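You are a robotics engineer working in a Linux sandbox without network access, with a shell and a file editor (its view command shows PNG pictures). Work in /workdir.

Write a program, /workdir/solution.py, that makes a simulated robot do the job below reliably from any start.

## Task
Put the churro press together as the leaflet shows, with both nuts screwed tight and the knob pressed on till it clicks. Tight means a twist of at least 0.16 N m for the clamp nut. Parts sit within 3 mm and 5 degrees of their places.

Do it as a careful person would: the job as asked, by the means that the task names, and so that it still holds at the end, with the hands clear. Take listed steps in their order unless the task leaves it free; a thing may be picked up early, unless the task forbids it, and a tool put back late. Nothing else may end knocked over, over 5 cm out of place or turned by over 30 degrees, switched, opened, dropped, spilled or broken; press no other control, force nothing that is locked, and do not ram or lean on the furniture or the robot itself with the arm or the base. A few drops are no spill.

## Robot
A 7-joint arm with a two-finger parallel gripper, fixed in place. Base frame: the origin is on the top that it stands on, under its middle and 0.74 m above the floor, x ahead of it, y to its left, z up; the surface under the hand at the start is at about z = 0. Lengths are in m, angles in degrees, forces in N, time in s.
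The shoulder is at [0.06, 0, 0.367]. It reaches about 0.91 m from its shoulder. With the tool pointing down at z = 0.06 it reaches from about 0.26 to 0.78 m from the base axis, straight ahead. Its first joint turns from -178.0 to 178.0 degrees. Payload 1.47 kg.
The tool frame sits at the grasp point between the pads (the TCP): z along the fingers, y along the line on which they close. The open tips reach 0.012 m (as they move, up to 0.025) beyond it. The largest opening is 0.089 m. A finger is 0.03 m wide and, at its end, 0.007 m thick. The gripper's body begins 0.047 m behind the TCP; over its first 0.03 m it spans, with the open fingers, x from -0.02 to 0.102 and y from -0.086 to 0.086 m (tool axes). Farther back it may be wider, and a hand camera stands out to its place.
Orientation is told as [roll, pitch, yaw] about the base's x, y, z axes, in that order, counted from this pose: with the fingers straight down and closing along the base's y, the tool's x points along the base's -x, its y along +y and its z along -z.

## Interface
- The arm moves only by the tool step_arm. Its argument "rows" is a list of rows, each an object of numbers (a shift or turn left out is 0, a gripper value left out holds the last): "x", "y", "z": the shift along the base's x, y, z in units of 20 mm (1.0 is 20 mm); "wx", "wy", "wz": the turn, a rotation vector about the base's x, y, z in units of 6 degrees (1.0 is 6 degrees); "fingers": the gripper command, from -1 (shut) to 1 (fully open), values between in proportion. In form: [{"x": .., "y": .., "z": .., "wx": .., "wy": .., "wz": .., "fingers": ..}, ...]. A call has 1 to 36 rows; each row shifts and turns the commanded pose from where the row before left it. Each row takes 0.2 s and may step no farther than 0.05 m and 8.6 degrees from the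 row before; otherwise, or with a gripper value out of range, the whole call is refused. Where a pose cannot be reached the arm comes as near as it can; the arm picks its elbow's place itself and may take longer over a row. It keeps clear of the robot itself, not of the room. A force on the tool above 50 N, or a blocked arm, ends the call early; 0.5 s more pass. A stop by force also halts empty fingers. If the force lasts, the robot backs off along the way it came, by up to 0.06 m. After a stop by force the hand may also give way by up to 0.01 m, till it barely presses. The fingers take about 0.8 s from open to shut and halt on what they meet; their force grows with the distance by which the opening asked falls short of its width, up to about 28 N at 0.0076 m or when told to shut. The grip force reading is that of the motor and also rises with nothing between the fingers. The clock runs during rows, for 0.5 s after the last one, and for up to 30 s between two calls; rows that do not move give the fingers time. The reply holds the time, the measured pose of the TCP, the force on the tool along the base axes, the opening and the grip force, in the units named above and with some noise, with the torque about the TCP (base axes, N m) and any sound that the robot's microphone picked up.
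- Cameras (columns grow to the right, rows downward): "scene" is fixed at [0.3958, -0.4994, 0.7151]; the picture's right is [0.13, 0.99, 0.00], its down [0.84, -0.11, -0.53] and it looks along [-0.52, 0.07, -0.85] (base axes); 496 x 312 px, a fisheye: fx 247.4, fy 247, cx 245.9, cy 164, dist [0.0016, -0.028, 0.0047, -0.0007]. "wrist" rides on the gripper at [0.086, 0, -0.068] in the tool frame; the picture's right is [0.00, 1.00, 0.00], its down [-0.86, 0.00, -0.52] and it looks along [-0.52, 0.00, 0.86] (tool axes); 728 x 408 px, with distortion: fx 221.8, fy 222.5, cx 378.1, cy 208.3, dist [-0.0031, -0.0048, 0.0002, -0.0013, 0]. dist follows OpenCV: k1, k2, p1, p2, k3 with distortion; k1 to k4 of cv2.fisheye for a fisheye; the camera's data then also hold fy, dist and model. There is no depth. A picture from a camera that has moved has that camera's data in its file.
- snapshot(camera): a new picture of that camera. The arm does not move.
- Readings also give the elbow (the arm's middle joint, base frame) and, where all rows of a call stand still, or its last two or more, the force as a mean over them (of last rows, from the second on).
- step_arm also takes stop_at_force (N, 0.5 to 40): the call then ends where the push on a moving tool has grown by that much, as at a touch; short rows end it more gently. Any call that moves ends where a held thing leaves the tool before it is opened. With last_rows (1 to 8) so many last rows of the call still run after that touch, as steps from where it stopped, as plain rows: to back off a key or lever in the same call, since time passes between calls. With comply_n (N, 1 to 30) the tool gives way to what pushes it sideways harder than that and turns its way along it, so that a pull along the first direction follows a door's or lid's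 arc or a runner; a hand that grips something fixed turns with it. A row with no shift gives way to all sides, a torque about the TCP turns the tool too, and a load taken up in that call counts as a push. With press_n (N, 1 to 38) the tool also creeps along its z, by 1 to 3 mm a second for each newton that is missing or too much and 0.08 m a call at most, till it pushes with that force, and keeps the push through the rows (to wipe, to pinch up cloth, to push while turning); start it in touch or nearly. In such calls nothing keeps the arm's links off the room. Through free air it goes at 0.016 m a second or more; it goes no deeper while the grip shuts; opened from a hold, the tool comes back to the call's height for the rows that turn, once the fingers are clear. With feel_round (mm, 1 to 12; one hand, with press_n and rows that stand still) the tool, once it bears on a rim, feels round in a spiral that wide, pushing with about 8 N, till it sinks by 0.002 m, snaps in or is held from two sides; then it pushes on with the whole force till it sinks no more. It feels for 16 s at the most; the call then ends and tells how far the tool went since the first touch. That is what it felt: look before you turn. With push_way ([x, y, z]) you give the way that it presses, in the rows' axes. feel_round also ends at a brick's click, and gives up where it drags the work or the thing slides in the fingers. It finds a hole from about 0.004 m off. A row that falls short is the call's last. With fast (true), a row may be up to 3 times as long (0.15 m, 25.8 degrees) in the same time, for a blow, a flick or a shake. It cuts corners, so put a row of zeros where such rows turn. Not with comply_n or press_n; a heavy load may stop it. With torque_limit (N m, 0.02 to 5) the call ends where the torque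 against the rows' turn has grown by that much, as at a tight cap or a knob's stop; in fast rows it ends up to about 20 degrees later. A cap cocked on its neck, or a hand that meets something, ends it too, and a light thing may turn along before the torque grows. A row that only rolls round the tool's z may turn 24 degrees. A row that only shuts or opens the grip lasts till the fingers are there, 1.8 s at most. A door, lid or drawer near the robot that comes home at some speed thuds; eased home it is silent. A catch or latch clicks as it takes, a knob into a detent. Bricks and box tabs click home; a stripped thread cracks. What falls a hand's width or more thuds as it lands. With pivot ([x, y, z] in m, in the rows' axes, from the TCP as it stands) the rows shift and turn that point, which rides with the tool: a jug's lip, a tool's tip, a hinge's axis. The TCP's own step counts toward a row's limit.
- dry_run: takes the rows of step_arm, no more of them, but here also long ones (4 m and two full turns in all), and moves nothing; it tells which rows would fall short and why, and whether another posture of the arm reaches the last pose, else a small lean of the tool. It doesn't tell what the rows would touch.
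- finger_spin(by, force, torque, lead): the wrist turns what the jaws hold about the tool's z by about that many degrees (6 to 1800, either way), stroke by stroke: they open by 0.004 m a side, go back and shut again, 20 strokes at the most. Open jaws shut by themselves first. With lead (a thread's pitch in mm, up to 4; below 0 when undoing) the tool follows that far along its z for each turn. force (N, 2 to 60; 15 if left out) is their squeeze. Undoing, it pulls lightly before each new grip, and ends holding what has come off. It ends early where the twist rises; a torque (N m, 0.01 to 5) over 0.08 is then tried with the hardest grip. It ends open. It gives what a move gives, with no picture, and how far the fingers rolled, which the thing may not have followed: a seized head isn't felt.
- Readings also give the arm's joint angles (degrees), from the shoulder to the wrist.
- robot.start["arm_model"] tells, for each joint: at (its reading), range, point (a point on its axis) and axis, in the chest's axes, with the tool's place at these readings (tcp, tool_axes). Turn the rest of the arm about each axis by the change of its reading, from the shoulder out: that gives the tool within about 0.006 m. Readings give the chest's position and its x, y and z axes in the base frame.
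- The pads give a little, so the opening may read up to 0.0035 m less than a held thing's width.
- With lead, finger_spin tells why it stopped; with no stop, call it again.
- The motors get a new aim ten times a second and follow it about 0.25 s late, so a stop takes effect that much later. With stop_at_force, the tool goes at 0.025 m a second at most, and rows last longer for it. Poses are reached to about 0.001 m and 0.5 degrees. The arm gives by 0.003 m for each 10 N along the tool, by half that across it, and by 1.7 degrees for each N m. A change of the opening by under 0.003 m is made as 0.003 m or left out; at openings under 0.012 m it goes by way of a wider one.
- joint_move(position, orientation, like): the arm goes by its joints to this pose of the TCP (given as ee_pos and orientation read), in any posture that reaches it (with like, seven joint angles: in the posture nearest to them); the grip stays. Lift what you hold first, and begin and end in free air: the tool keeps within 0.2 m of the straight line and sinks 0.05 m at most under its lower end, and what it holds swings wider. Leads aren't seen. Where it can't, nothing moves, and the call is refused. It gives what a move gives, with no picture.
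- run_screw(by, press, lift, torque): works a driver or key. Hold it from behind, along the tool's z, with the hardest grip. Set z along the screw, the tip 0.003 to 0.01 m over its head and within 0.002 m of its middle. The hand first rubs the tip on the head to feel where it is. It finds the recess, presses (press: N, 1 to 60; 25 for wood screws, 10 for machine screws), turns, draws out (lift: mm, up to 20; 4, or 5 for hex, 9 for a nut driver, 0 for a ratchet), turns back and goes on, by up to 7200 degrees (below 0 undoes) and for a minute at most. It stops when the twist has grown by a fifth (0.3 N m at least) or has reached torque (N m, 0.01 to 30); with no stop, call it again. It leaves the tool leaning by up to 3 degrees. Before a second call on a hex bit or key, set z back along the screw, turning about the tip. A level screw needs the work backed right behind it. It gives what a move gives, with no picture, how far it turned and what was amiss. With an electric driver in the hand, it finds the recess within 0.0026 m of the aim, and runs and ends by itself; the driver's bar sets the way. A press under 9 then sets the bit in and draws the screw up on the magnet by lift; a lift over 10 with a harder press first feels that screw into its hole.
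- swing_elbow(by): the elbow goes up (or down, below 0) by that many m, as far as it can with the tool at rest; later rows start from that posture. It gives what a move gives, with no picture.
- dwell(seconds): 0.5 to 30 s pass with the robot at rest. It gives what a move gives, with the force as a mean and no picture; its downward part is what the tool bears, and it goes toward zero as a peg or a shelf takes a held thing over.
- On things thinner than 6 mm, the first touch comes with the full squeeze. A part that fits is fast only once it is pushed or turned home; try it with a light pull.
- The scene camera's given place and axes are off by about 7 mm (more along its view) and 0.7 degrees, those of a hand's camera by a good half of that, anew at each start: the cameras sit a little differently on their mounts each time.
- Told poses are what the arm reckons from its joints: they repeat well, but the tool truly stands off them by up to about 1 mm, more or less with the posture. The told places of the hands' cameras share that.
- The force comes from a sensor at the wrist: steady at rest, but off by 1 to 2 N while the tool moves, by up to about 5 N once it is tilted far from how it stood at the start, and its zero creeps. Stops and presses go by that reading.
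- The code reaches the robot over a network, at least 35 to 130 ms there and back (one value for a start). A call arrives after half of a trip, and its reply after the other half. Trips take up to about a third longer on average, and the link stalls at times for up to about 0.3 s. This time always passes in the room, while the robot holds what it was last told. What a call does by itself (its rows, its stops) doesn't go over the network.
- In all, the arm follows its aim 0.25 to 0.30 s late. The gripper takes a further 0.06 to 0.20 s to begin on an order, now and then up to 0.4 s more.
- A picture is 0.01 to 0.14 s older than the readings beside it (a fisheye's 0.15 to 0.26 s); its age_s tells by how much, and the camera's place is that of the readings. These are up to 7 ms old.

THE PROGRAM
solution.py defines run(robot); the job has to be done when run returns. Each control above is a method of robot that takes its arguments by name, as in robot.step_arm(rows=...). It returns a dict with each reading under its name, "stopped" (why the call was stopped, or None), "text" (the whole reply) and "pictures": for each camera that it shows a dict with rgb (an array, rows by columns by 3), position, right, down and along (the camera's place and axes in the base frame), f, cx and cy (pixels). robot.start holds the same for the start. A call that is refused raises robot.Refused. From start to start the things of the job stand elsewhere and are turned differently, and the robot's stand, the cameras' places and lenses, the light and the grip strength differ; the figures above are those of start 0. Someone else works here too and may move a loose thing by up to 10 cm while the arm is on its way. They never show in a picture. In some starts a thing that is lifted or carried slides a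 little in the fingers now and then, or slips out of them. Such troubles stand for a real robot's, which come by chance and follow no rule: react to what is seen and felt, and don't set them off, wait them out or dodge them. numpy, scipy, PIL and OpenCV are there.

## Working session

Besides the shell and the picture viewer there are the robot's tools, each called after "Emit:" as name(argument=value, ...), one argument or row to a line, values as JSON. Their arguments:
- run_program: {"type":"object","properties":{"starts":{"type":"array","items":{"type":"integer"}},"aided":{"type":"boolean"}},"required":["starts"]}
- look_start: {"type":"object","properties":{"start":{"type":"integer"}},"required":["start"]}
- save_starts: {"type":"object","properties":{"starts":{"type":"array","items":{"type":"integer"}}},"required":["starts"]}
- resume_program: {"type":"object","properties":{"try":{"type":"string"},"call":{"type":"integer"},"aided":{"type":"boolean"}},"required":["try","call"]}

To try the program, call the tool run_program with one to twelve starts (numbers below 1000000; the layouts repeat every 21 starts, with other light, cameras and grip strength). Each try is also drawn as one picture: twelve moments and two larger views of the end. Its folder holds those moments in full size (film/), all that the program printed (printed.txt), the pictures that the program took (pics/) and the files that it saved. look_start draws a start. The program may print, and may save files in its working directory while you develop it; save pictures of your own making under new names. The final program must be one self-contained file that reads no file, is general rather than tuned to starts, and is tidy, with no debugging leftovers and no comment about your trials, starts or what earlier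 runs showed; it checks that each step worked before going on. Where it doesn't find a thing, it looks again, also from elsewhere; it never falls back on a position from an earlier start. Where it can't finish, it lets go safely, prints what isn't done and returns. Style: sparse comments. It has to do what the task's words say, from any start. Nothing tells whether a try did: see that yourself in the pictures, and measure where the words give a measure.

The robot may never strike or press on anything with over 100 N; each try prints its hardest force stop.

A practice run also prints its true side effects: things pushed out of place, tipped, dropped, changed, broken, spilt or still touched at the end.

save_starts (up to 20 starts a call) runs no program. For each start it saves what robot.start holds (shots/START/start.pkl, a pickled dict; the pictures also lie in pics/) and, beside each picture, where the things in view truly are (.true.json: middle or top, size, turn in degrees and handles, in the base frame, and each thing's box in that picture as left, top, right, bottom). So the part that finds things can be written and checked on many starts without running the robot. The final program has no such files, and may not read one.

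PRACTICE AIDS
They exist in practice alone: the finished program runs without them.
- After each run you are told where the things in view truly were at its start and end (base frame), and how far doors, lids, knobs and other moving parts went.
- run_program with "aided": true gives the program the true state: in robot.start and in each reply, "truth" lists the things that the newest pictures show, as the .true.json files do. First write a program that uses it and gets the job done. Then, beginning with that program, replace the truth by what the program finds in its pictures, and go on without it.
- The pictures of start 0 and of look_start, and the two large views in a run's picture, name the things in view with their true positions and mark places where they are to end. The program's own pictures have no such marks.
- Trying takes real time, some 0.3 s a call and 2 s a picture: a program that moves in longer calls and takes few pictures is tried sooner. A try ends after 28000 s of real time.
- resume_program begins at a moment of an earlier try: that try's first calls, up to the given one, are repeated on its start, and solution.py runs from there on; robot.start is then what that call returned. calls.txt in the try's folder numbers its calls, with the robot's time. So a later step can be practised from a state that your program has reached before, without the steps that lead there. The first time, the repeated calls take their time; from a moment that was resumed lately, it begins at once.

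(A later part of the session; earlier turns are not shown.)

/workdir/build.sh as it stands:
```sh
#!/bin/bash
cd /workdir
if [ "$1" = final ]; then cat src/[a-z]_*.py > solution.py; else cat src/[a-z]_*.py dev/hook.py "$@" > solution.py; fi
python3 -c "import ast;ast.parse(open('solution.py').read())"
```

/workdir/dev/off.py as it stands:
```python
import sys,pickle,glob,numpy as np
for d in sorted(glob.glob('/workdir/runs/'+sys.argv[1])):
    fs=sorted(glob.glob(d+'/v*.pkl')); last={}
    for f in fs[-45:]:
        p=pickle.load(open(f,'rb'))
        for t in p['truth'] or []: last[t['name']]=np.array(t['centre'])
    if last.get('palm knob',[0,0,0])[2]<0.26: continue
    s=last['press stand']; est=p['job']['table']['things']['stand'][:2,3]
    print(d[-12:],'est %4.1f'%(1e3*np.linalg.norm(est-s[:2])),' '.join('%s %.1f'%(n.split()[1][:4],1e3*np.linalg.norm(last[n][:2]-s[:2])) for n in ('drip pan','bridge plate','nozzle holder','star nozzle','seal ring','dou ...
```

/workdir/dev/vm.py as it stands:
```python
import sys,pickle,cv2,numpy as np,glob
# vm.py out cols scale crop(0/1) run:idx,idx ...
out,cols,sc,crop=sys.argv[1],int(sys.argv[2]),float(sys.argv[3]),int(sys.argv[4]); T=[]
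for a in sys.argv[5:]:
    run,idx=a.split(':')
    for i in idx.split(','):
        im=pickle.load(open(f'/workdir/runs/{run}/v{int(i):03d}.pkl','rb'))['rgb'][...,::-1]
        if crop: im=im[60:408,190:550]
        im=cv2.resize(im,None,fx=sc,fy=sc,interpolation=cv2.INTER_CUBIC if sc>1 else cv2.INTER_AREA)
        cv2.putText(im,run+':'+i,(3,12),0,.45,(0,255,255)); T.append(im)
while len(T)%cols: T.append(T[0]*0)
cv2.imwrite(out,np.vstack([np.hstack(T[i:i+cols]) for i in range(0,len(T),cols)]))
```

```bash
cd /workdir && ./L 041_start203 'DUMP collar' 400 170 | grep -E '^(>|<|!)|FORCE|\[0, 0, -1\]|picture' | grep -v survey | head -80; cd dev; python3 vm.py /tmp/a.png 4 0.9 1 041_start203:64,65,66,67,68,69,70,71
```

```text
> take collar
> hover_over collar ()
> search collar
   #410 picture v057
   #413 picture v058
   #417 picture v059
   #420 picture v060
   #424 picture v061
   #428 picture v062
   #431 picture v063
< search True
> drag collar
   #442 step_ 19 3 t 1083.3 [0.2109, -0.1732, 0.0514] [0.0, 0.0, 4.9] F [-1.2, -0.7, -0.5] M [0.1, -0.18, 0.01] op 0.0 22.2 ["stop 18: FORCE"]
   #443 step_ 16 5 [0, 0, -1] t 1087.1 [0.1337, -0.1938, 0.0362] [0.0, 0.0, 4.9] F [-1.0, -0.6, -0.3] M [0.07, -0.16, 0.02] op 0.0 21.4 
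< drag None
< hover_over None
> hover_over collar ()
   #453 picture v064
   #456 picture v065
> locate (v64 v65) collar
< locate None
   #459 picture v066
< hover_over None
> hover_over collar (<135.6 -196.4 31.6 h125.0 t150.0>)
> drag collar
   #465 step_ 19 3 t 1134.7 [0.1842, -0.1829, 0.0532] [0.3, -20.0, 45.0] F [-1.4, -0.4, 0.9] M [0.1, -0.18, -0.02] op 0.0 22.8 ["stop 9: FORCE"]
   #466 step_ 10 5 [0, 0, -1] t 1137.3 [0.1337, -0.1833, 0.0389] [0.2, -20.1, 45.0] F [-0.8, -0.7, -0.5] M [0.1, -0.14, -0.01] op 0.0 22.3 
< drag None
< hover_over None
> hover_over collar (<135.6 -196.4 31.6 h125.0 t150.0>)
   #474 picture v067
< hover_over None
> hover_over collar (<135.6 -196.4 31.6 h125.0 t150.0>)
> drag collar
   #483 step_ 19 3 t 1173.1 [0.1807, -0.1893, 0.0497] [0.2, -30.0, 60.0] F [-2.1, -0.4, 0.1] M [0.09, -0.17, -0.06] op 0.0 21.7 ["stop 10: FORCE"]
   #484 step_ 10 5 [0, 0, -1] t 1175.8 [0.1312, -0.1893, 0.0358] [0.2, -30.1, 60.0] F [-1.3, -0.4, -0.3] M [0.06, -0.18, -0.06] op 0.0 21.8 
< drag None
< hover_over None
> hover_over collar (<135.6 -196.4 31.6 h125.0 t150.0>)
   #491 picture v068
< hover_over None
> hover_over collar (<135.6 -196.4 31.6 h125.0 t150.0>)
   #495 picture v069
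   #498 picture v070
> locate (v69 v70) collar
< locate <177.5 -187.3 13.9 h15.0 t90.0>
< hover_over None
> hover_over collar (<135.6 -196.4 31.6 h125.0 t150.0>)
> drag collar
   #504 step_ 19 3 t 1222.8 [0.1839, -0.1869, 0.0498] [-0.1, -0.1, 90.1] F [-1.3, -0.4, 0.0] M [0.06, -0.21, 0.01] op 0.0 22.7 ["stop 15: FORCE"]
   #505 step_ 10 5 [0, 0, -1] t 1225.5 [0.1341, -0.1862, 0.0351] [-0.1, -0.1, 90.1] F [-0.9, -0.8, 0.0] M [0.11, -0.15, 0.01] op 0.0 22.8 
< drag None
< hover_over None
> hover_over collar (<135.6 -196.4 31.6 h125.0 t150.0>)
> drag collar
< drag None
< hover_over None
> hover_over collar (<135.6 -196.4 31.6 h125.0 t150.0>)
> search collar
   #526 picture v071
   #529 picture v072
   #533 picture v073
   #536 picture v074
   #540 picture v075
   #544 picture v076
   #547 picture v077
   #550 picture v078
   #553 picture v079
   #556 picture v080
   #560 picture v081
   #563 picture v082
   #566 picture v083
   #570 picture v084
   #573 picture v085
   #576 picture v086
   #579 picture v087
   #583 picture v088
   #586 picture v089
   #590 picture v090
   #594 picture v091
```

View /tmp/a.png

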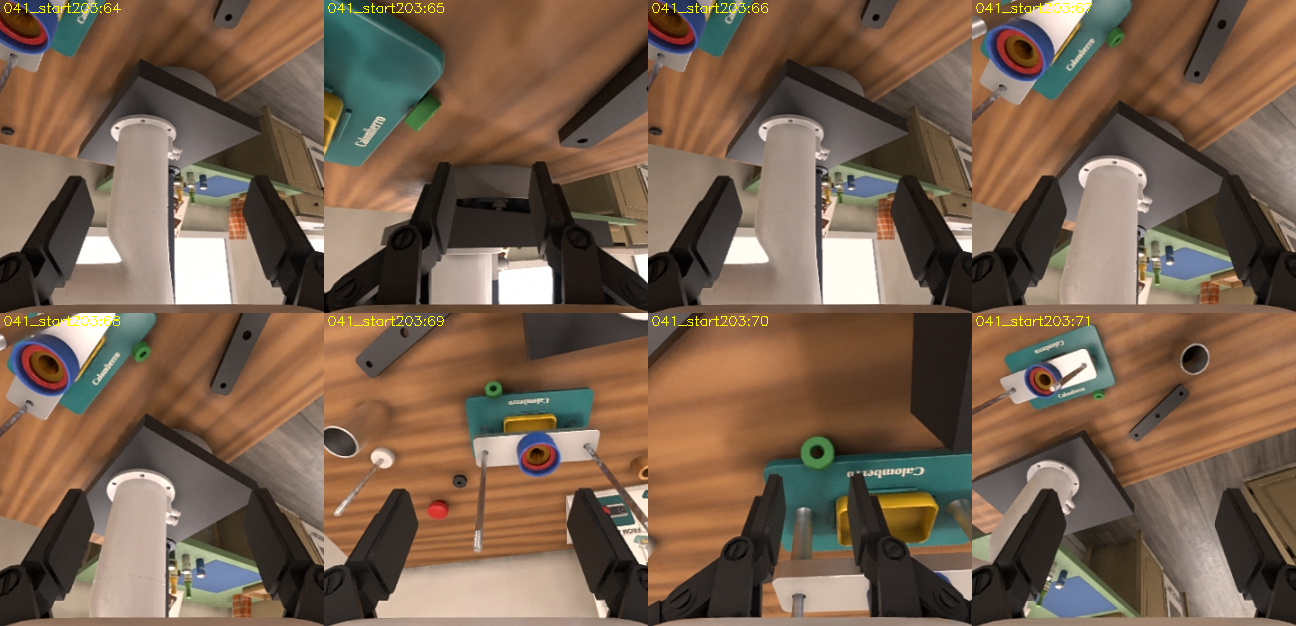

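```bash
cd /workdir && ./build.sh && cp -r src /tmp/src_042
```

```text
(no output)
```

Emit:
run_program(
  starts=[211,214,215,216,217,218,219,220,221,222,223,224],
  aided=true,
)

```text
start 211: the program ran to its end; ended at 1247 s after 512 calls; force stops 0; side effects: none; picture: runs/042_start211/film.png
truly, at the start (base frame, m): press stand middle [0.408, 0.029, 0.122], turned -133.0 degrees; drip pan middle [0.614, 0.191, 0.009], turned -36.0 degrees; bridge plate middle [0.513, 0.293, 0.006], turned -120.0 degrees; nozzle holder middle [0.835, 0.238, 0.022], turned 62.0 degrees; star nozzle middle [0.585, 0.011, 0.019], turned 16.0 degrees; seal ring middle [0.712, 0.222, 0.004], turned 109.0 degrees; dough barrel middle [0.5, -0.144, 0.055], turned -133.0 degrees; dough plunger middle [0.465, -0.248, 0.076], turned 97.0 degrees; guide bar middle [0.181, -0.282, 0.007], turned 111.0 degrees; stop collar middle [0.481, -0.047, 0.006], turned -51.0 degrees; clamp nut middle [0.762, 0.366, 0.008], turned -61.0 degrees; clamp nut middle [0.227, -0.016, 0.008], turned 56.0 degrees; palm knob middle [0.317, -0.184, 0.017], turned -81.0 degrees
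truly, at the end (base frame, m): press stand middle [0.408, 0.029, 0.122], turned -133.0 degrees; drip pan middle [0.408, 0.03, 0.024], turned 48.0 degrees; bridge plate middle [0.408, 0.03, 0.081], turned -133.0 degrees; nozzle holder middle [0.408, 0.03, 0.095], turned 49.0 degrees; dough barrel middle [0.409, 0.03, 0.163], turned -111.0 degrees; dough plunger middle [0.409, 0.029, 0.184], turned 135.0 degrees; guide bar middle [0.408, 0.03, 0.225], turned -133.0 degrees; stop collar middle [0.409, 0.03, 0.238], turned -71.0 degrees; clamp nut middle [0.355, -0.028, 0.24], turned -19.0 degrees; clamp nut middle [0.461, 0.087, 0.24], turned 91.0 degrees; palm knob middle [0.409, 0.029, 0.265], turned -43.0 degrees
The churro press is put together.

start 214: the program ran to its end; ended at 1232 s after 552 calls; force stops 0; side effects: none; picture: runs/042_start214/film.png
truly, at the start (base frame, m): press stand middle [0.506, 0.167, 0.122], turned -58.0 degrees; drip pan middle [0.31, 0.082, 0.009], turned -21.0 degrees; bridge plate middle [0.356, -0.056, 0.006], turned 22.0 degrees; nozzle holder middle [0.195, 0.254, 0.022], turned 18.0 degrees; star nozzle middle [0.318, 0.254, 0.023], turned -13.0 degrees; dough barrel middle [0.713, 0.256, 0.055], turned -20.0 degrees; dough plunger middle [0.769, 0.352, 0.076], turned -93.0 degrees; guide bar middle [0.77, 0.092, 0.007], turned -163.0 degrees; stop collar middle [0.587, -0.013, 0.006], turned 114.0 degrees; clamp nut middle [0.193, 0.103, 0.008], turned -124.0 degrees; clamp nut middle [0.704, 0.331, 0.008], turned -114.0 degrees; palm knob middle [0.67, -0.16, 0.017], turned -145.0 degrees; churro press leaflet middle [0.288, 0.443, 0.133], turned -2.0 degrees; nozzle rest middle [0.318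, 0.254, 0.016], turned 167.0 degrees
truly, at the end (base frame, m): press stand middle [0.507, 0.167, 0.122], turned -58.0 degrees; drip pan middle [0.507, 0.166, 0.024], turned -58.0 degrees; bridge plate middle [0.507, 0.166, 0.081], turned -58.0 degrees; nozzle holder middle [0.507, 0.167, 0.095], turned -35.0 degrees; dough barrel middle [0.508, 0.168, 0.163], turned -33.0 degrees; dough plunger middle [0.507, 0.167, 0.184], turned -95.0 degrees; guide bar middle [0.507, 0.166, 0.225], turned 122.0 degrees; stop collar middle [0.507, 0.167, 0.238], turned 136.0 degrees; clamp nut middle [0.465, 0.233, 0.24], turned -151.0 degrees; clamp nut middle [0.548, 0.101, 0.24], turned 33.0 degrees; palm knob middle [0.507, 0.167, 0.265], turned -108.0 degrees
The churro press is put together.

start 215: the program ran to its end; ended at 1304 s after 607 calls; force stops 0; side effects: none; picture: runs/042_start215/film.png
truly, at the start (base frame, m): press stand middle [0.305, -0.16, 0.122], turned -90.0 degrees; drip pan middle [0.288, 0.026, 0.009], turned 108.0 degrees; bridge plate middle [0.183, 0.129, 0.006], turned -104.0 degrees; nozzle holder middle [0.397, 0.125, 0.022], turned 163.0 degrees; star nozzle middle [0.45, -0.258, 0.019], turned -144.0 degrees; seal ring middle [0.409, 0.24, 0.004], turned 159.0 degrees; dough barrel middle [0.219, -0.339, 0.055], turned 172.0 degrees; dough plunger middle [0.52, -0.371, 0.076], turned 138.0 degrees; guide bar middle [0.199, -0.519, 0.007], turned 137.0 degrees; stop collar middle [0.326, -0.506, 0.006], turned -151.0 degrees; clamp nut middle [0.341, 0.223, 0.008], turned -86.0 degrees; clamp nut middle [0.416, -0.118, 0.008], turned -149.0 degrees; palm knob middle [0.415, -0.034, 0.017], turned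 -75.0 degrees; churro press leaflet middle [0.592, 0.04, 0.133], turned -90.0 degrees; nozzle rest middle [0.405, 0.04, 0.016], turned 90.0 degrees
truly, at the end (base frame, m): press stand middle [0.305, -0.16, 0.122], turned -90.0 degrees; drip pan middle [0.304, -0.16, 0.024], turned 89.0 degrees; bridge plate middle [0.305, -0.16, 0.081], turned -90.0 degrees; nozzle holder middle [0.305, -0.161, 0.095], turned 111.0 degrees; dough barrel middle [0.306, -0.162, 0.163], turned -159.0 degrees; dough plunger middle [0.305, -0.161, 0.184], turned 142.0 degrees; guide bar middle [0.304, -0.16, 0.225], turned 90.0 degrees; stop collar middle [0.305, -0.161, 0.238], turned -121.0 degrees; clamp nut middle [0.304, -0.238, 0.24], turned -84.0 degrees; clamp nut middle [0.305, -0.082, 0.24], turned -91.0 degrees; palm knob middle [0.305, -0.161, 0.265], turned -103.0 degrees
The churro press is put together.

start 216: the program ran to its end; ended at 1163 s after 501 calls; force stops 0; side effects: none; picture: runs/042_start216/film.png
truly, at the start (base frame, m): press stand middle [0.302, 0.233, 0.122], turned -92.0 degrees; drip pan middle [0.417, 0.537, 0.009], turned 145.0 degrees; bridge plate middle [0.113, 0.475, 0.006], turned -61.0 degrees; nozzle holder middle [0.245, 0.459, 0.022], turned -51.0 degrees; star nozzle middle [0.301, 0.605, 0.019], turned 2.0 degrees; seal ring middle [0.293, 0.698, 0.004], turned -33.0 degrees; dough barrel middle [0.181, -0.19, 0.055], turned 46.0 degrees; dough plunger middle [0.4, 0.059, 0.076], turned 58.0 degrees; guide bar middle [0.319, -0.043, 0.007], turned -159.0 degrees; stop collar middle [0.529, 0.177, 0.006], turned -64.0 degrees; clamp nut middle [0.34, 0.416, 0.008], turned -174.0 degrees; clamp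 nut middle [0.448, -0.074, 0.008], turned 78.0 degrees; palm knob middle [0.434, 0.365, 0.017], turned -67.0 degrees
truly, at the end (base frame, m): press stand middle [0.301, 0.233, 0.122], turned -92.0 degrees; drip pan middle [0.302, 0.231, 0.024], turned -92.0 degrees; bridge plate middle [0.301, 0.233, 0.081], turned -92.0 degrees; nozzle holder middle [0.301, 0.234, 0.095], turned -74.0 degrees; dough barrel middle [0.301, 0.233, 0.163], turned 148.0 degrees; dough plunger middle [0.302, 0.234, 0.184], turned 90.0 degrees; guide bar middle [0.301, 0.233, 0.225], turned -92.0 degrees; clamp nut middle [0.299, 0.155, 0.24], turned 15.0 degrees; clamp nut middle [0.304, 0.311, 0.24], turned -24.0 degrees; palm knob middle [0.302, 0.234, 0.265], turned -84.0 degrees
The churro press is put together.

start 217: the program ran to its end; ended at 1235 s after 567 calls; force stops 0; side effects: none; picture: runs/042_start217/film.png
truly, at the start (base frame, m): press stand middle [0.256, 0.1, 0.122], turned 165.0 degrees; drip pan middle [0.219, 0.405, 0.009], turned 129.0 degrees; nozzle holder middle [0.278, 0.521, 0.022], turned -165.0 degrees; star nozzle middle [0.216, 0.281, 0.019], turned -106.0 degrees; seal ring middle [0.357, 0.372, 0.004], turned -164.0 degrees; dough barrel middle [0.444, -0.206, 0.055], turned -102.0 degrees; dough plunger middle [0.354, -0.149, 0.076], turned -14.0 degrees; guide bar middle [0.064, -0.323, 0.007], turned -159.0 degrees; stop collar middle [0.344, -0.062, 0.006], turned -27.0 degrees; clamp nut middle [0.0, -0.174, 0.008], turned 117.0 degrees; palm knob middle [0.321, -0.268, 0.017], turned 124.0 degrees; churro press leaflet middle [0.543, 0.313, 0.133], turned -89.0 degrees; nozzle rest middle [0.355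, 0.29, 0.016], turned 90.0 degrees
truly, at the end (base frame, m): press stand middle [0.256, 0.1, 0.122], turned 166.0 degrees; drip pan middle [0.257, 0.1, 0.024], turned -15.0 degrees; bridge plate middle [0.257, 0.1, 0.081], turned 165.0 degrees; nozzle holder middle [0.257, 0.1, 0.095], turned 155.0 degrees; dough barrel middle [0.257, 0.1, 0.163], turned -51.0 degrees; guide bar middle [0.257, 0.1, 0.225], turned -14.0 degrees; stop collar middle [0.258, 0.099, 0.238], turned 15.0 degrees; clamp nut middle [0.181, 0.12, 0.24], turned 97.0 degrees; clamp nut middle [0.332, 0.081, 0.24], turned -165.0 degrees; palm knob middle [0.258, 0.099, 0.265], turned -165.0 degrees; churro press leaflet middle [0.543, 0.313, 0.133], turned -89.0 degrees; nozzle rest middle [0.355, 0.29, 0.016], turned 90.0 degrees
The churro press is put together.

start 218: the program ran to its end; ended at 1282 s after 570 calls; force stops 0; side effects: none; picture: runs/042_start218/film.png
truly, at the start (base frame, m): press stand middle [0.283, -0.351, 0.122], turned -85.0 degrees; drip pan middle [0.285, -0.087, 0.009], turned 97.0 degrees; bridge plate middle [0.123, -0.221, 0.006], turned -89.0 degrees; nozzle holder middle [0.406, 0.045, 0.022], turned 143.0 degrees; star nozzle middle [0.411, -0.26, 0.019], turned -69.0 degrees; seal ring middle [0.425, -0.087, 0.004], turned 131.0 degrees; dough barrel middle [0.43, -0.494, 0.055], turned -163.0 degrees; dough plunger middle [0.422, -0.719, 0.076], turned -128.0 degrees; guide bar middle [0.078, -0.524, 0.007], turned 14.0 degrees; stop collar middle [0.238, -0.614, 0.006], turned -107.0 degrees; clamp nut middle [0.184, -0.012, 0.008], turned -91.0 degrees; clamp nut middle [0.24, -0.528, 0.008], turned -41.0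 degrees; palm knob middle [0.326, -0.522, 0.017], turned 167.0 degrees
truly, at the end (base frame, m): press stand middle [0.283, -0.351, 0.122], turned -85.0 degrees; drip pan middle [0.284, -0.35, 0.024], turned 95.0 degrees; bridge plate middle [0.284, -0.349, 0.081], turned -85.0 degrees; nozzle holder middle [0.283, -0.351, 0.095], turned 64.0 degrees; dough barrel middle [0.284, -0.351, 0.163], turned -169.0 degrees; guide bar middle [0.284, -0.35, 0.225], turned 95.0 degrees; stop collar middle [0.285, -0.35, 0.238], turned -93.0 degrees; clamp nut middle [0.277, -0.273, 0.24], turned -96.0 degrees; clamp nut middle [0.29, -0.428, 0.24], turned 44.0 degrees; palm knob middle [0.285, -0.35, 0.265], turned 172.0 degrees
The churro press is put together.

start 219: the program ran to its end; ended at 1212 s after 553 calls; force stops 0; side effects: none; picture: runs/042_start219/film.png
truly, at the start (base frame, m): press stand middle [0.51, -0.132, 0.122], turned -48.0 degrees; drip pan middle [0.362, -0.018, 0.009], turned -35.0 degrees; bridge plate middle [0.24, -0.079, 0.006], turned -66.0 degrees; nozzle holder middle [0.191, 0.185, 0.022], turned 144.0 degrees; star nozzle middle [0.594, -0.03, 0.019], turned 74.0 degrees; seal ring middle [0.393, 0.117, 0.004], turned -43.0 degrees; dough barrel middle [0.454, -0.336, 0.055], turned -157.0 degrees; dough plunger middle [0.839, -0.271, 0.076], turned -11.0 degrees; guide bar middle [0.639, -0.461, 0.007], turned -116.0 degrees; stop collar middle [0.633, -0.279, 0.006], turned 22.0 degrees; clamp nut middle [0.415, 0.224, 0.008], turned 118.0 degrees; clamp nut middle [0.762, -0.329, 0.008], turned -53.0 degrees; palm knob middle [0.716, -0.092, 0.017], turned -111.0 degrees; nozzle rest middle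 [0.47, 0.103, 0.016], turned 135.0 degrees; churro press leaflet middle [0.612, 0.234, 0.133], turned -45.0 degrees
truly, at the end (base frame, m): press stand middle [0.51, -0.132, 0.122], turned -48.0 degrees; drip pan middle [0.509, -0.131, 0.024], turned 132.0 degrees; bridge plate middle [0.509, -0.131, 0.081], turned -48.0 degrees; nozzle holder middle [0.51, -0.132, 0.095], turned 116.0 degrees; dough barrel middle [0.509, -0.132, 0.163], turned -135.0 degrees; guide bar middle [0.509, -0.132, 0.225], turned -48.0 degrees; clamp nut middle [0.562, -0.19, 0.24], turned -67.0 degrees; clamp nut middle [0.458, -0.074, 0.24], turned 1.0 degrees; palm knob middle [0.508, -0.132, 0.265], turned -118.0 degrees
The churro press is put together.

start 220: the program ran to its end; ended at 1142 s after 505 calls; force stops 0; side effects: none; picture: runs/042_start220/film.png
truly, at the start (base frame, m): press stand middle [0.291, -0.044, 0.122], turned -84.0 degrees; drip pan middle [0.396, 0.307, 0.009], turned -168.0 degrees; bridge plate middle [0.176, 0.216, 0.006], turned -77.0 degrees; nozzle holder middle [0.462, 0.411, 0.022], turned -164.0 degrees; star nozzle middle [0.43, 0.014, 0.019], turned -77.0 degrees; seal ring middle [0.341, 0.203, 0.004], turned 173.0 degrees; dough barrel middle [0.442, -0.122, 0.055], turned -171.0 degrees; dough plunger middle [0.212, -0.212, 0.076], turned 113.0 degrees; guide bar middle [0.236, -0.447, 0.007], turned -105.0 degrees; stop collar middle [0.503, -0.152, 0.006], turned -94.0 degrees; clamp nut middle [0.264, 0.205, 0.008], turned -18.0 degrees; clamp nut middle [0.278, -0.217, 0.008], turned 119.0 degrees; palm knob middle [0.357, -0.251, 0.017], turned -136.0 degrees
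truly, at the end (base frame, m): press stand middle [0.291, -0.044, 0.122], turned -84.0 degrees; drip pan middle [0.291, -0.043, 0.024], turned 96.0 degrees; bridge plate middle [0.291, -0.043, 0.081], turned 96.0 degrees; nozzle holder middle [0.292, -0.043, 0.095], turned 93.0 degrees; dough barrel middle [0.292, -0.044, 0.163], turned -170.0 degrees; guide bar middle [0.291, -0.044, 0.225], turned -84.0 degrees; stop collar middle [0.291, -0.044, 0.238], turned -87.0 degrees; clamp nut middle [0.282, 0.034, 0.24], turned -37.0 degrees; clamp nut middle [0.299, -0.121, 0.24], turned -154.0 degrees; palm knob middle [0.291, -0.044, 0.265], turned -105.0 degrees; churro press leaflet middle [0.598, 0.148, 0.133], turned -90.0 degrees
The churro press is put together.

start 221: the program ran to its end; ended at 1072 s after 467 calls; force stops 0; side effects: none; picture: runs/042_start221/film.png
truly, at the start (base frame, m): press stand middle [0.289, 0.213, 0.122], turned -81.0 degrees; drip pan middle [0.432, 0.234, 0.009], turned -2.0 degrees; bridge plate middle [0.098, 0.463, 0.006], turned -113.0 degrees; nozzle holder middle [0.306, 0.69, 0.022], turned 26.0 degrees; star nozzle middle [0.323, 0.436, 0.019], turned 97.0 degrees; seal ring middle [0.33, 0.519, 0.004], turned -126.0 degrees; dough barrel middle [0.504, 0.039, 0.055], turned 69.0 degrees; dough plunger middle [0.462, 0.145, 0.076], turned -100.0 degrees; guide bar middle [0.253, -0.129, 0.007], turned 97.0 degrees; stop collar middle [0.458, -0.034, 0.006], turned 13.0 degrees; clamp nut middle [0.446, 0.341, 0.008], turned 76.0 degrees; clamp nut middle [0.378, -0.215, 0.008], turned 120.0 degrees; palm knob middle [0.384, 0.048, 0.017], turned 169.0 degrees; nozzle rest middle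 [0.405, 0.44, 0.016], turned 90.0 degrees; churro press leaflet middle [0.592, 0.44, 0.133], turned -90.0 degrees
truly, at the end (base frame, m): press stand middle [0.288, 0.213, 0.122], turned -81.0 degrees; drip pan middle [0.287, 0.214, 0.024], turned -81.0 degrees; bridge plate middle [0.288, 0.214, 0.081], turned -81.0 degrees; nozzle holder middle [0.288, 0.214, 0.095], turned -1.0 degrees; dough barrel middle [0.288, 0.214, 0.163], turned 107.0 degrees; dough plunger middle [0.289, 0.215, 0.184], turned -76.0 degrees; guide bar middle [0.288, 0.214, 0.225], turned -81.0 degrees; stop collar middle [0.289, 0.215, 0.238], turned 64.0 degrees; clamp nut middle [0.301, 0.136, 0.24], turned 38.0 degrees; clamp nut middle [0.276, 0.29, 0.24], turned -72.0 degrees; palm knob middle [0.289, 0.215, 0.265], turned -158.0 degrees
The churro press is put together.

start 222: the program ran to its end; ended at 1526 s after 735 calls; force stops 0; side effects: none; picture: runs/042_start222/film.png
truly, at the start (base frame, m): press stand middle [0.445, 0.091, 0.122], turned -141.0 degrees; drip pan middle [0.662, 0.397, 0.009], turned -11.0 degrees; bridge plate middle [0.498, 0.406, 0.006], turned -135.0 degrees; nozzle holder middle [0.779, 0.306, 0.022], turned -153.0 degrees; star nozzle middle [0.553, 0.243, 0.019], turned 87.0 degrees; seal ring middle [0.738, 0.229, 0.004], turned -55.0 degrees; dough barrel middle [0.386, -0.108, 0.055], turned 1.0 degrees; dough plunger middle [0.237, 0.163, 0.076], turned -179.0 degrees; guide bar middle [0.155, -0.144, 0.007], turned 36.0 degrees; stop collar middle [0.2, -0.233, 0.006], turned 150.0 degrees; clamp nut middle [0.57, 0.051, 0.008], turned -150.0 degrees; clamp nut middle [0.312, -0.058, 0.008],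 turned 57.0 degrees; palm knob middle [0.491, -0.088, 0.017], turned -41.0 degrees; nozzle rest middle [0.668, 0.166, 0.016], turned 45.0 degrees; churro press leaflet middle [0.823, 0.058, 0.133], turned -137.0 degrees
truly, at the end (base frame, m): press stand middle [0.445, 0.091, 0.122], turned -141.0 degrees; drip pan middle [0.445, 0.092, 0.024], turned 39.0 degrees; bridge plate middle [0.445, 0.091, 0.081], turned -141.0 degrees; nozzle holder middle [0.445, 0.091, 0.095], turned -159.0 degrees; dough barrel middle [0.446, 0.091, 0.163], turned 36.0 degrees; guide bar middle [0.445, 0.091, 0.225], turned 39.0 degrees; clamp nut middle [0.384, 0.042, 0.24], turned -92.0 degrees; clamp nut middle [0.506, 0.139, 0.24], turned 159.0 degrees; palm knob middle [0.446, 0.092, 0.265], turned 112.0 degrees
The churro press is put together.

start 223: the program ran to its end; ended at 1205 s after 540 calls; force stops 0; side effects: none; picture: runs/042_start223/film.png
truly, at the start (base frame, m): press stand middle [0.47, -0.129, 0.122], turned -33.0 degrees; drip pan middle [0.318, 0.011, 0.009], turned -41.0 degrees; bridge plate middle [0.2, -0.128, 0.006], turned 141.0 degrees; nozzle holder middle [0.295, 0.142, 0.022], turned 126.0 degrees; star nozzle middle [0.586, -0.024, 0.019], turned -123.0 degrees; seal ring middle [0.177, 0.147, 0.004], turned 92.0 degrees; dough barrel middle [0.714, -0.035, 0.055], turned -73.0 degrees; dough plunger middle [0.72, -0.239, 0.076], turned 70.0 degrees; guide bar middle [0.688, -0.371, 0.007], turned 151.0 degrees; stop collar middle [0.516, -0.339, 0.006], turned -9.0 degrees; clamp nut middle [0.46, 0.063, 0.008], turned 91.0 degrees; clamp nut middle [0.63, -0.108, 0.008], turned 135.0 degrees; palm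 knob middle [0.802, -0.337, 0.017], turned 20.0 degrees; nozzle rest middle [0.4, 0.103, 0.016], turned 135.0 degrees; churro press leaflet middle [0.548, 0.222, 0.133], turned -44.0 degrees
truly, at the end (base frame, m): press stand middle [0.47, -0.129, 0.122], turned -33.0 degrees; drip pan middle [0.471, -0.129, 0.024], turned -34.0 degrees; bridge plate middle [0.47, -0.129, 0.081], turned 147.0 degrees; nozzle holder middle [0.47, -0.13, 0.095], turned 89.0 degrees; dough barrel middle [0.47, -0.13, 0.163], turned -85.0 degrees; guide bar middle [0.47, -0.129, 0.225], turned 147.0 degrees; stop collar middle [0.47, -0.129, 0.238], turned 8.0 degrees; clamp nut middle [0.535, -0.172, 0.24], turned 140.0 degrees; clamp nut middle [0.404, -0.087, 0.24], turned 61.0 degrees; palm knob middle [0.47, -0.129, 0.265], turned 65.0 degrees
The churro press is put together.

start 224: the program ran to its end; ended at 1120 s after 493 calls; force stops 0; side effects: none; picture: runs/042_start224/film.png
truly, at the start (base frame, m): press stand middle [0.267, -0.135, 0.122], turned -97.0 degrees; drip pan middle [0.335, 0.064, 0.009], turned 96.0 degrees; bridge plate middle [0.199, 0.141, 0.006], turned -90.0 degrees; nozzle holder middle [0.296, 0.172, 0.022], turned -78.0 degrees; star nozzle middle [0.2, 0.288, 0.019], turned -138.0 degrees; seal ring middle [0.333, 0.271, 0.004], turned -47.0 degrees; dough barrel middle [0.188, -0.402, 0.055], turned 49.0 degrees; dough plunger middle [0.278, -0.434, 0.076], turned -180.0 degrees; guide bar middle [0.067, -0.336, 0.007], turned -71.0 degrees; stop collar middle [0.439, -0.144, 0.006], turned -85.0 degrees; clamp nut middle [0.315, 0.368, 0.008], turned -167.0 degrees; clamp nut middle [0.369, -0.297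, 0.008], turned -32.0 degrees; palm knob middle [0.436, -0.369, 0.017], turned -125.0 degrees; churro press leaflet middle [0.564, 0.144, 0.133], turned -90.0 degrees; nozzle rest middle [0.405, 0.09, 0.016], turned 90.0 degrees
truly, at the end (base frame, m): press stand middle [0.267, -0.135, 0.122], turned -97.0 degrees; drip pan middle [0.267, -0.135, 0.024], turned -97.0 degrees; bridge plate middle [0.267, -0.134, 0.081], turned -97.0 degrees; nozzle holder middle [0.266, -0.135, 0.095], turned -160.0 degrees; dough barrel middle [0.266, -0.134, 0.163], turned 87.0 degrees; guide bar middle [0.266, -0.136, 0.225], turned -97.0 degrees; stop collar middle [0.266, -0.135, 0.238], turned -96.0 degrees; clamp nut middle [0.277, -0.057, 0.24], turned -162.0 degrees; clamp nut middle [0.257, -0.212, 0.24], turned 41.0 degrees; palm knob middle [0.266, -0.135, 0.265], turned -111.0 degrees
The churro press is put together.
```

```bash
cd /workdir && ./S '042_*'; python3 dev/off.py '042_*'; grep -c -E 'verify False' runs/042_*/log.txt | tr '\n' ' '; grep -E 'leant|REFUSED|BUG|^! ' runs/042_*/log.txt runs/040_*/log.txt | grep -v slipped | cut -c1-260 | grep -v 206 | head -20
```

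```text
== 042_start211 12 parts; The churro press is put together.
   aside:holder feel:bar slid:bar aside:firstnut aside:secondnut aside:collar
== 042_start214 12 parts; The churro press is put together.
   aside:ring aside:plunger aside:bar aside:firstnut aside:secondnut
== 042_start215 12 parts; The churro press is put together.
  LOST ring #225  [0.411, -0.0592, 0.1314] [-0
   slid:pan aside:plate rehover:plate search:ring slid:ring nolocate:bar rehover:bar aside:secondnut aside:knob
== 042_start216 12 parts; The churro press is put together.
   aside:ring aside:barrel aside:firstnut
== 042_start217 12 parts; The churro press is put together.
  LOST bar #298  [0.0648, -0.3212, 0.0711] [0
   slid:plate noclose:ring rehover:ring slid:barrel slid:plunger search:bar slid:bar feel:bar slid:bar aside:firstnut slid:secondnut slid:knob
== 042_start218 12 parts; The churro press is put together.
   noclose:plate rehover:plate feel:plate aside:plunger slid:bar feel:bar slid:bar aside:firstnut aside:secondnut aside:knob
== 042_start219 12 parts; The churro press is put together.
   feel:plate feel:plate feel:plate aside:plunger aside:bar feel:bar aside:secondnut aside:collar
== 042_start220 12 parts; The churro press is put together.
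  LOST plate #110  [0.1899, 0.2828, 0.1619] [0.
   noclose:plate rehover:plate search:plate slid:plate slid:plate slid:bar
== 042_start221 12 parts; The churro press is put together.
   feel:plate aside:holder feel:bar slid:bar slid:bar
== 042_start222 12 parts; The churro press is put together.
  LOST ring #204  [0.7413, 0.2321, 0.0335] [-0
  LOST ring #238  [0.6692, 0.2851, 0.07] [0.1,
  LOST knob #588  [0.4912, -0.0886, 0.0828] [-
   feel:plate aside:holder noclose:ring aside:ring search:ring slid:plunger aside:bar slid:bar feel:bar slid:bar aside:firstnut search:knob rehover:knob aside:knob aside:knob slid:knob feel:knob feel:knob
== 042_start223 12 parts; The churro press is put together.
   slid:pan slid:pan aside:plate aside:ring aside:bar aside:secondnut aside:knob slid:knob
== 042_start224 12 parts; The churro press is put together.
   rehover:plate aside:plate
042_start211 est  0.6 pan 1.0 plat 1.0 hold 1.0 nozz 1.0 ring 1.0 barr 1.4 plun 1.0 coll 1.4 knob 1.0
042_start214 est  0.6 pan 1.0 plat 1.0 hold 0.0 nozz 1.4 ring 1.0 barr 1.4 plun 0.0 coll 0.0 knob 0.0
042_start215 est  0.7 pan 1.0 plat 0.0 hold 1.0 nozz 0.0 ring 2.0 barr 2.2 plun 1.0 coll 1.0 knob 1.0
042_start216 est  0.9 pan 2.2 plat 0.0 hold 1.0 nozz 1.0 ring 0.0 barr 0.0 plun 1.4 coll 1.0 knob 1.4
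042_start217 est  0.9 pan 1.0 plat 1.0 hold 1.0 nozz 1.0 ring 0.0 barr 1.0 plun 2.2 coll 2.2 knob 2.2
042_start218 est  1.2 pan 1.4 plat 2.2 hold 0.0 nozz 0.0 ring 1.0 barr 1.0 plun 2.2 coll 2.2 knob 2.2
042_start219 est  0.4 pan 1.4 plat 1.4 hold 0.0 nozz 1.4 ring 1.0 barr 1.0 plun 2.0 coll 1.0 knob 2.0
042_start220 est  0.8 pan 1.0 plat 1.0 hold 1.4 nozz 1.0 ring 0.0 barr 1.0 plun 0.0 coll 0.0 knob 0.0
042_start221 est  1.4 pan 1.4 plat 1.0 hold 1.0 nozz 1.0 ring 2.2 barr 1.0 plun 2.2 coll 2.2 knob 2.2
042_start222 est  0.3 pan 1.0 plat 0.0 hold 0.0 nozz 1.0 barr 1.0 plun 1.4 coll 1.4 knob 1.4
042_start223 est  1.5 pan 1.0 plat 0.0 hold 1.0 nozz 0.0 ring 1.0 barr 1.0 plun 0.0 coll 0.0 knob 0.0
042_start224 est  0.4 pan 0.0 plat 1.0 hold 1.0 nozz 1.0 ring 0.0 barr 1.4 plun 1.0 coll 1.0 knob 1.0
runs/042_start211/log.txt:0 runs/042_start214/log.txt:0 runs/042_start215/log.txt:0 runs/042_start216/log.txt:0 runs/042_start217/log.txt:0 runs/042_start218/log.txt:0 runs/042_start219/log.txt:0 runs/042_start220/log.txt:0 runs/042_start221/log.txt:0 runs/042_start222/log.txt:0 runs/042_start223/log.txt:0 runs/042_start224/log.txt:0 runs/042_start214/log.txt:   REFUSED joint_move it found no way there; nothing moved
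runs/042_start217/log.txt:   REFUSED joint_move it found no way there; nothing moved
runs/042_start218/log.txt:   REFUSED joint_move it found no way there; nothing moved
runs/042_start218/log.txt:   REFUSED joint_move it found no way there; nothing moved
runs/042_start221/log.txt:   REFUSED joint_move it found no way there; nothing moved
runs/042_start222/log.txt:   REFUSED joint_move it found no way there; nothing moved
runs/042_start222/log.txt:! press_on Failed the knob does not click
runs/042_start222/log.txt:! put_in Failed the knob does not click
runs/042_start223/log.txt:   REFUSED joint_move it found no way there; nothing moved
runs/042_start224/log.txt:   REFUSED joint_move it found no way there; nothing moved
runs/040_start204/log.txt:   REFUSED joint_move it found no way there; nothing moved
runs/040_start208/log.txt:! press_on Failed the knob does not click
runs/040_start208/log.txt:! put_in Failed the knob does not click
runs/040_start211/log.txt:! drag Failed there is no room to take the barrel
runs/040_start211/log.txt:! hover_over Failed there is no room to take the barrel
runs/040_start211/log.txt:! take Failed there is no room to take the barrel
runs/040_start211/log.txt:! drag Failed there is no room to take the barrel
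runs/040_start211/log.txt:! hover_over Failed there is no room to take the barrel
runs/040_start211/log.txt:! take Failed there is no room to take the barrel
runs/040_start211/log.txt:! drag Failed there is no room to take the barrel
```

```bash
cd /workdir && ls && cat build.sh && wc -l src/*.py && ls runs | tail -20
```

```text
L
S
build.sh
dev
pics
runs
shots
solution.py
src
start0
#!/bin/bash
cd /workdir
if [ "$1" = final ]; then cat src/[a-z]_*.py > solution.py; else cat src/[a-z]_*.py dev/hook.py "$@" > solution.py; fi
python3 -c "import ast;ast.parse(open('solution.py').read())"
  196 src/a_geom.py
  153 src/b_arm.py
  121 src/c_parts.py
  337 src/d_vision.py
  211 src/e_table.py
  250 src/f_plan.py
  292 src/g_hand.py
  307 src/h_job.py
 1867 total
040_start207
040_start208
040_start209
040_start210
040_start211
040_start212
040_start213
041_start203
042_start211
042_start214
042_start215
042_start216
042_start217
042_start218
042_start219
042_start220
042_start221
042_start222
042_start223
042_start224
```

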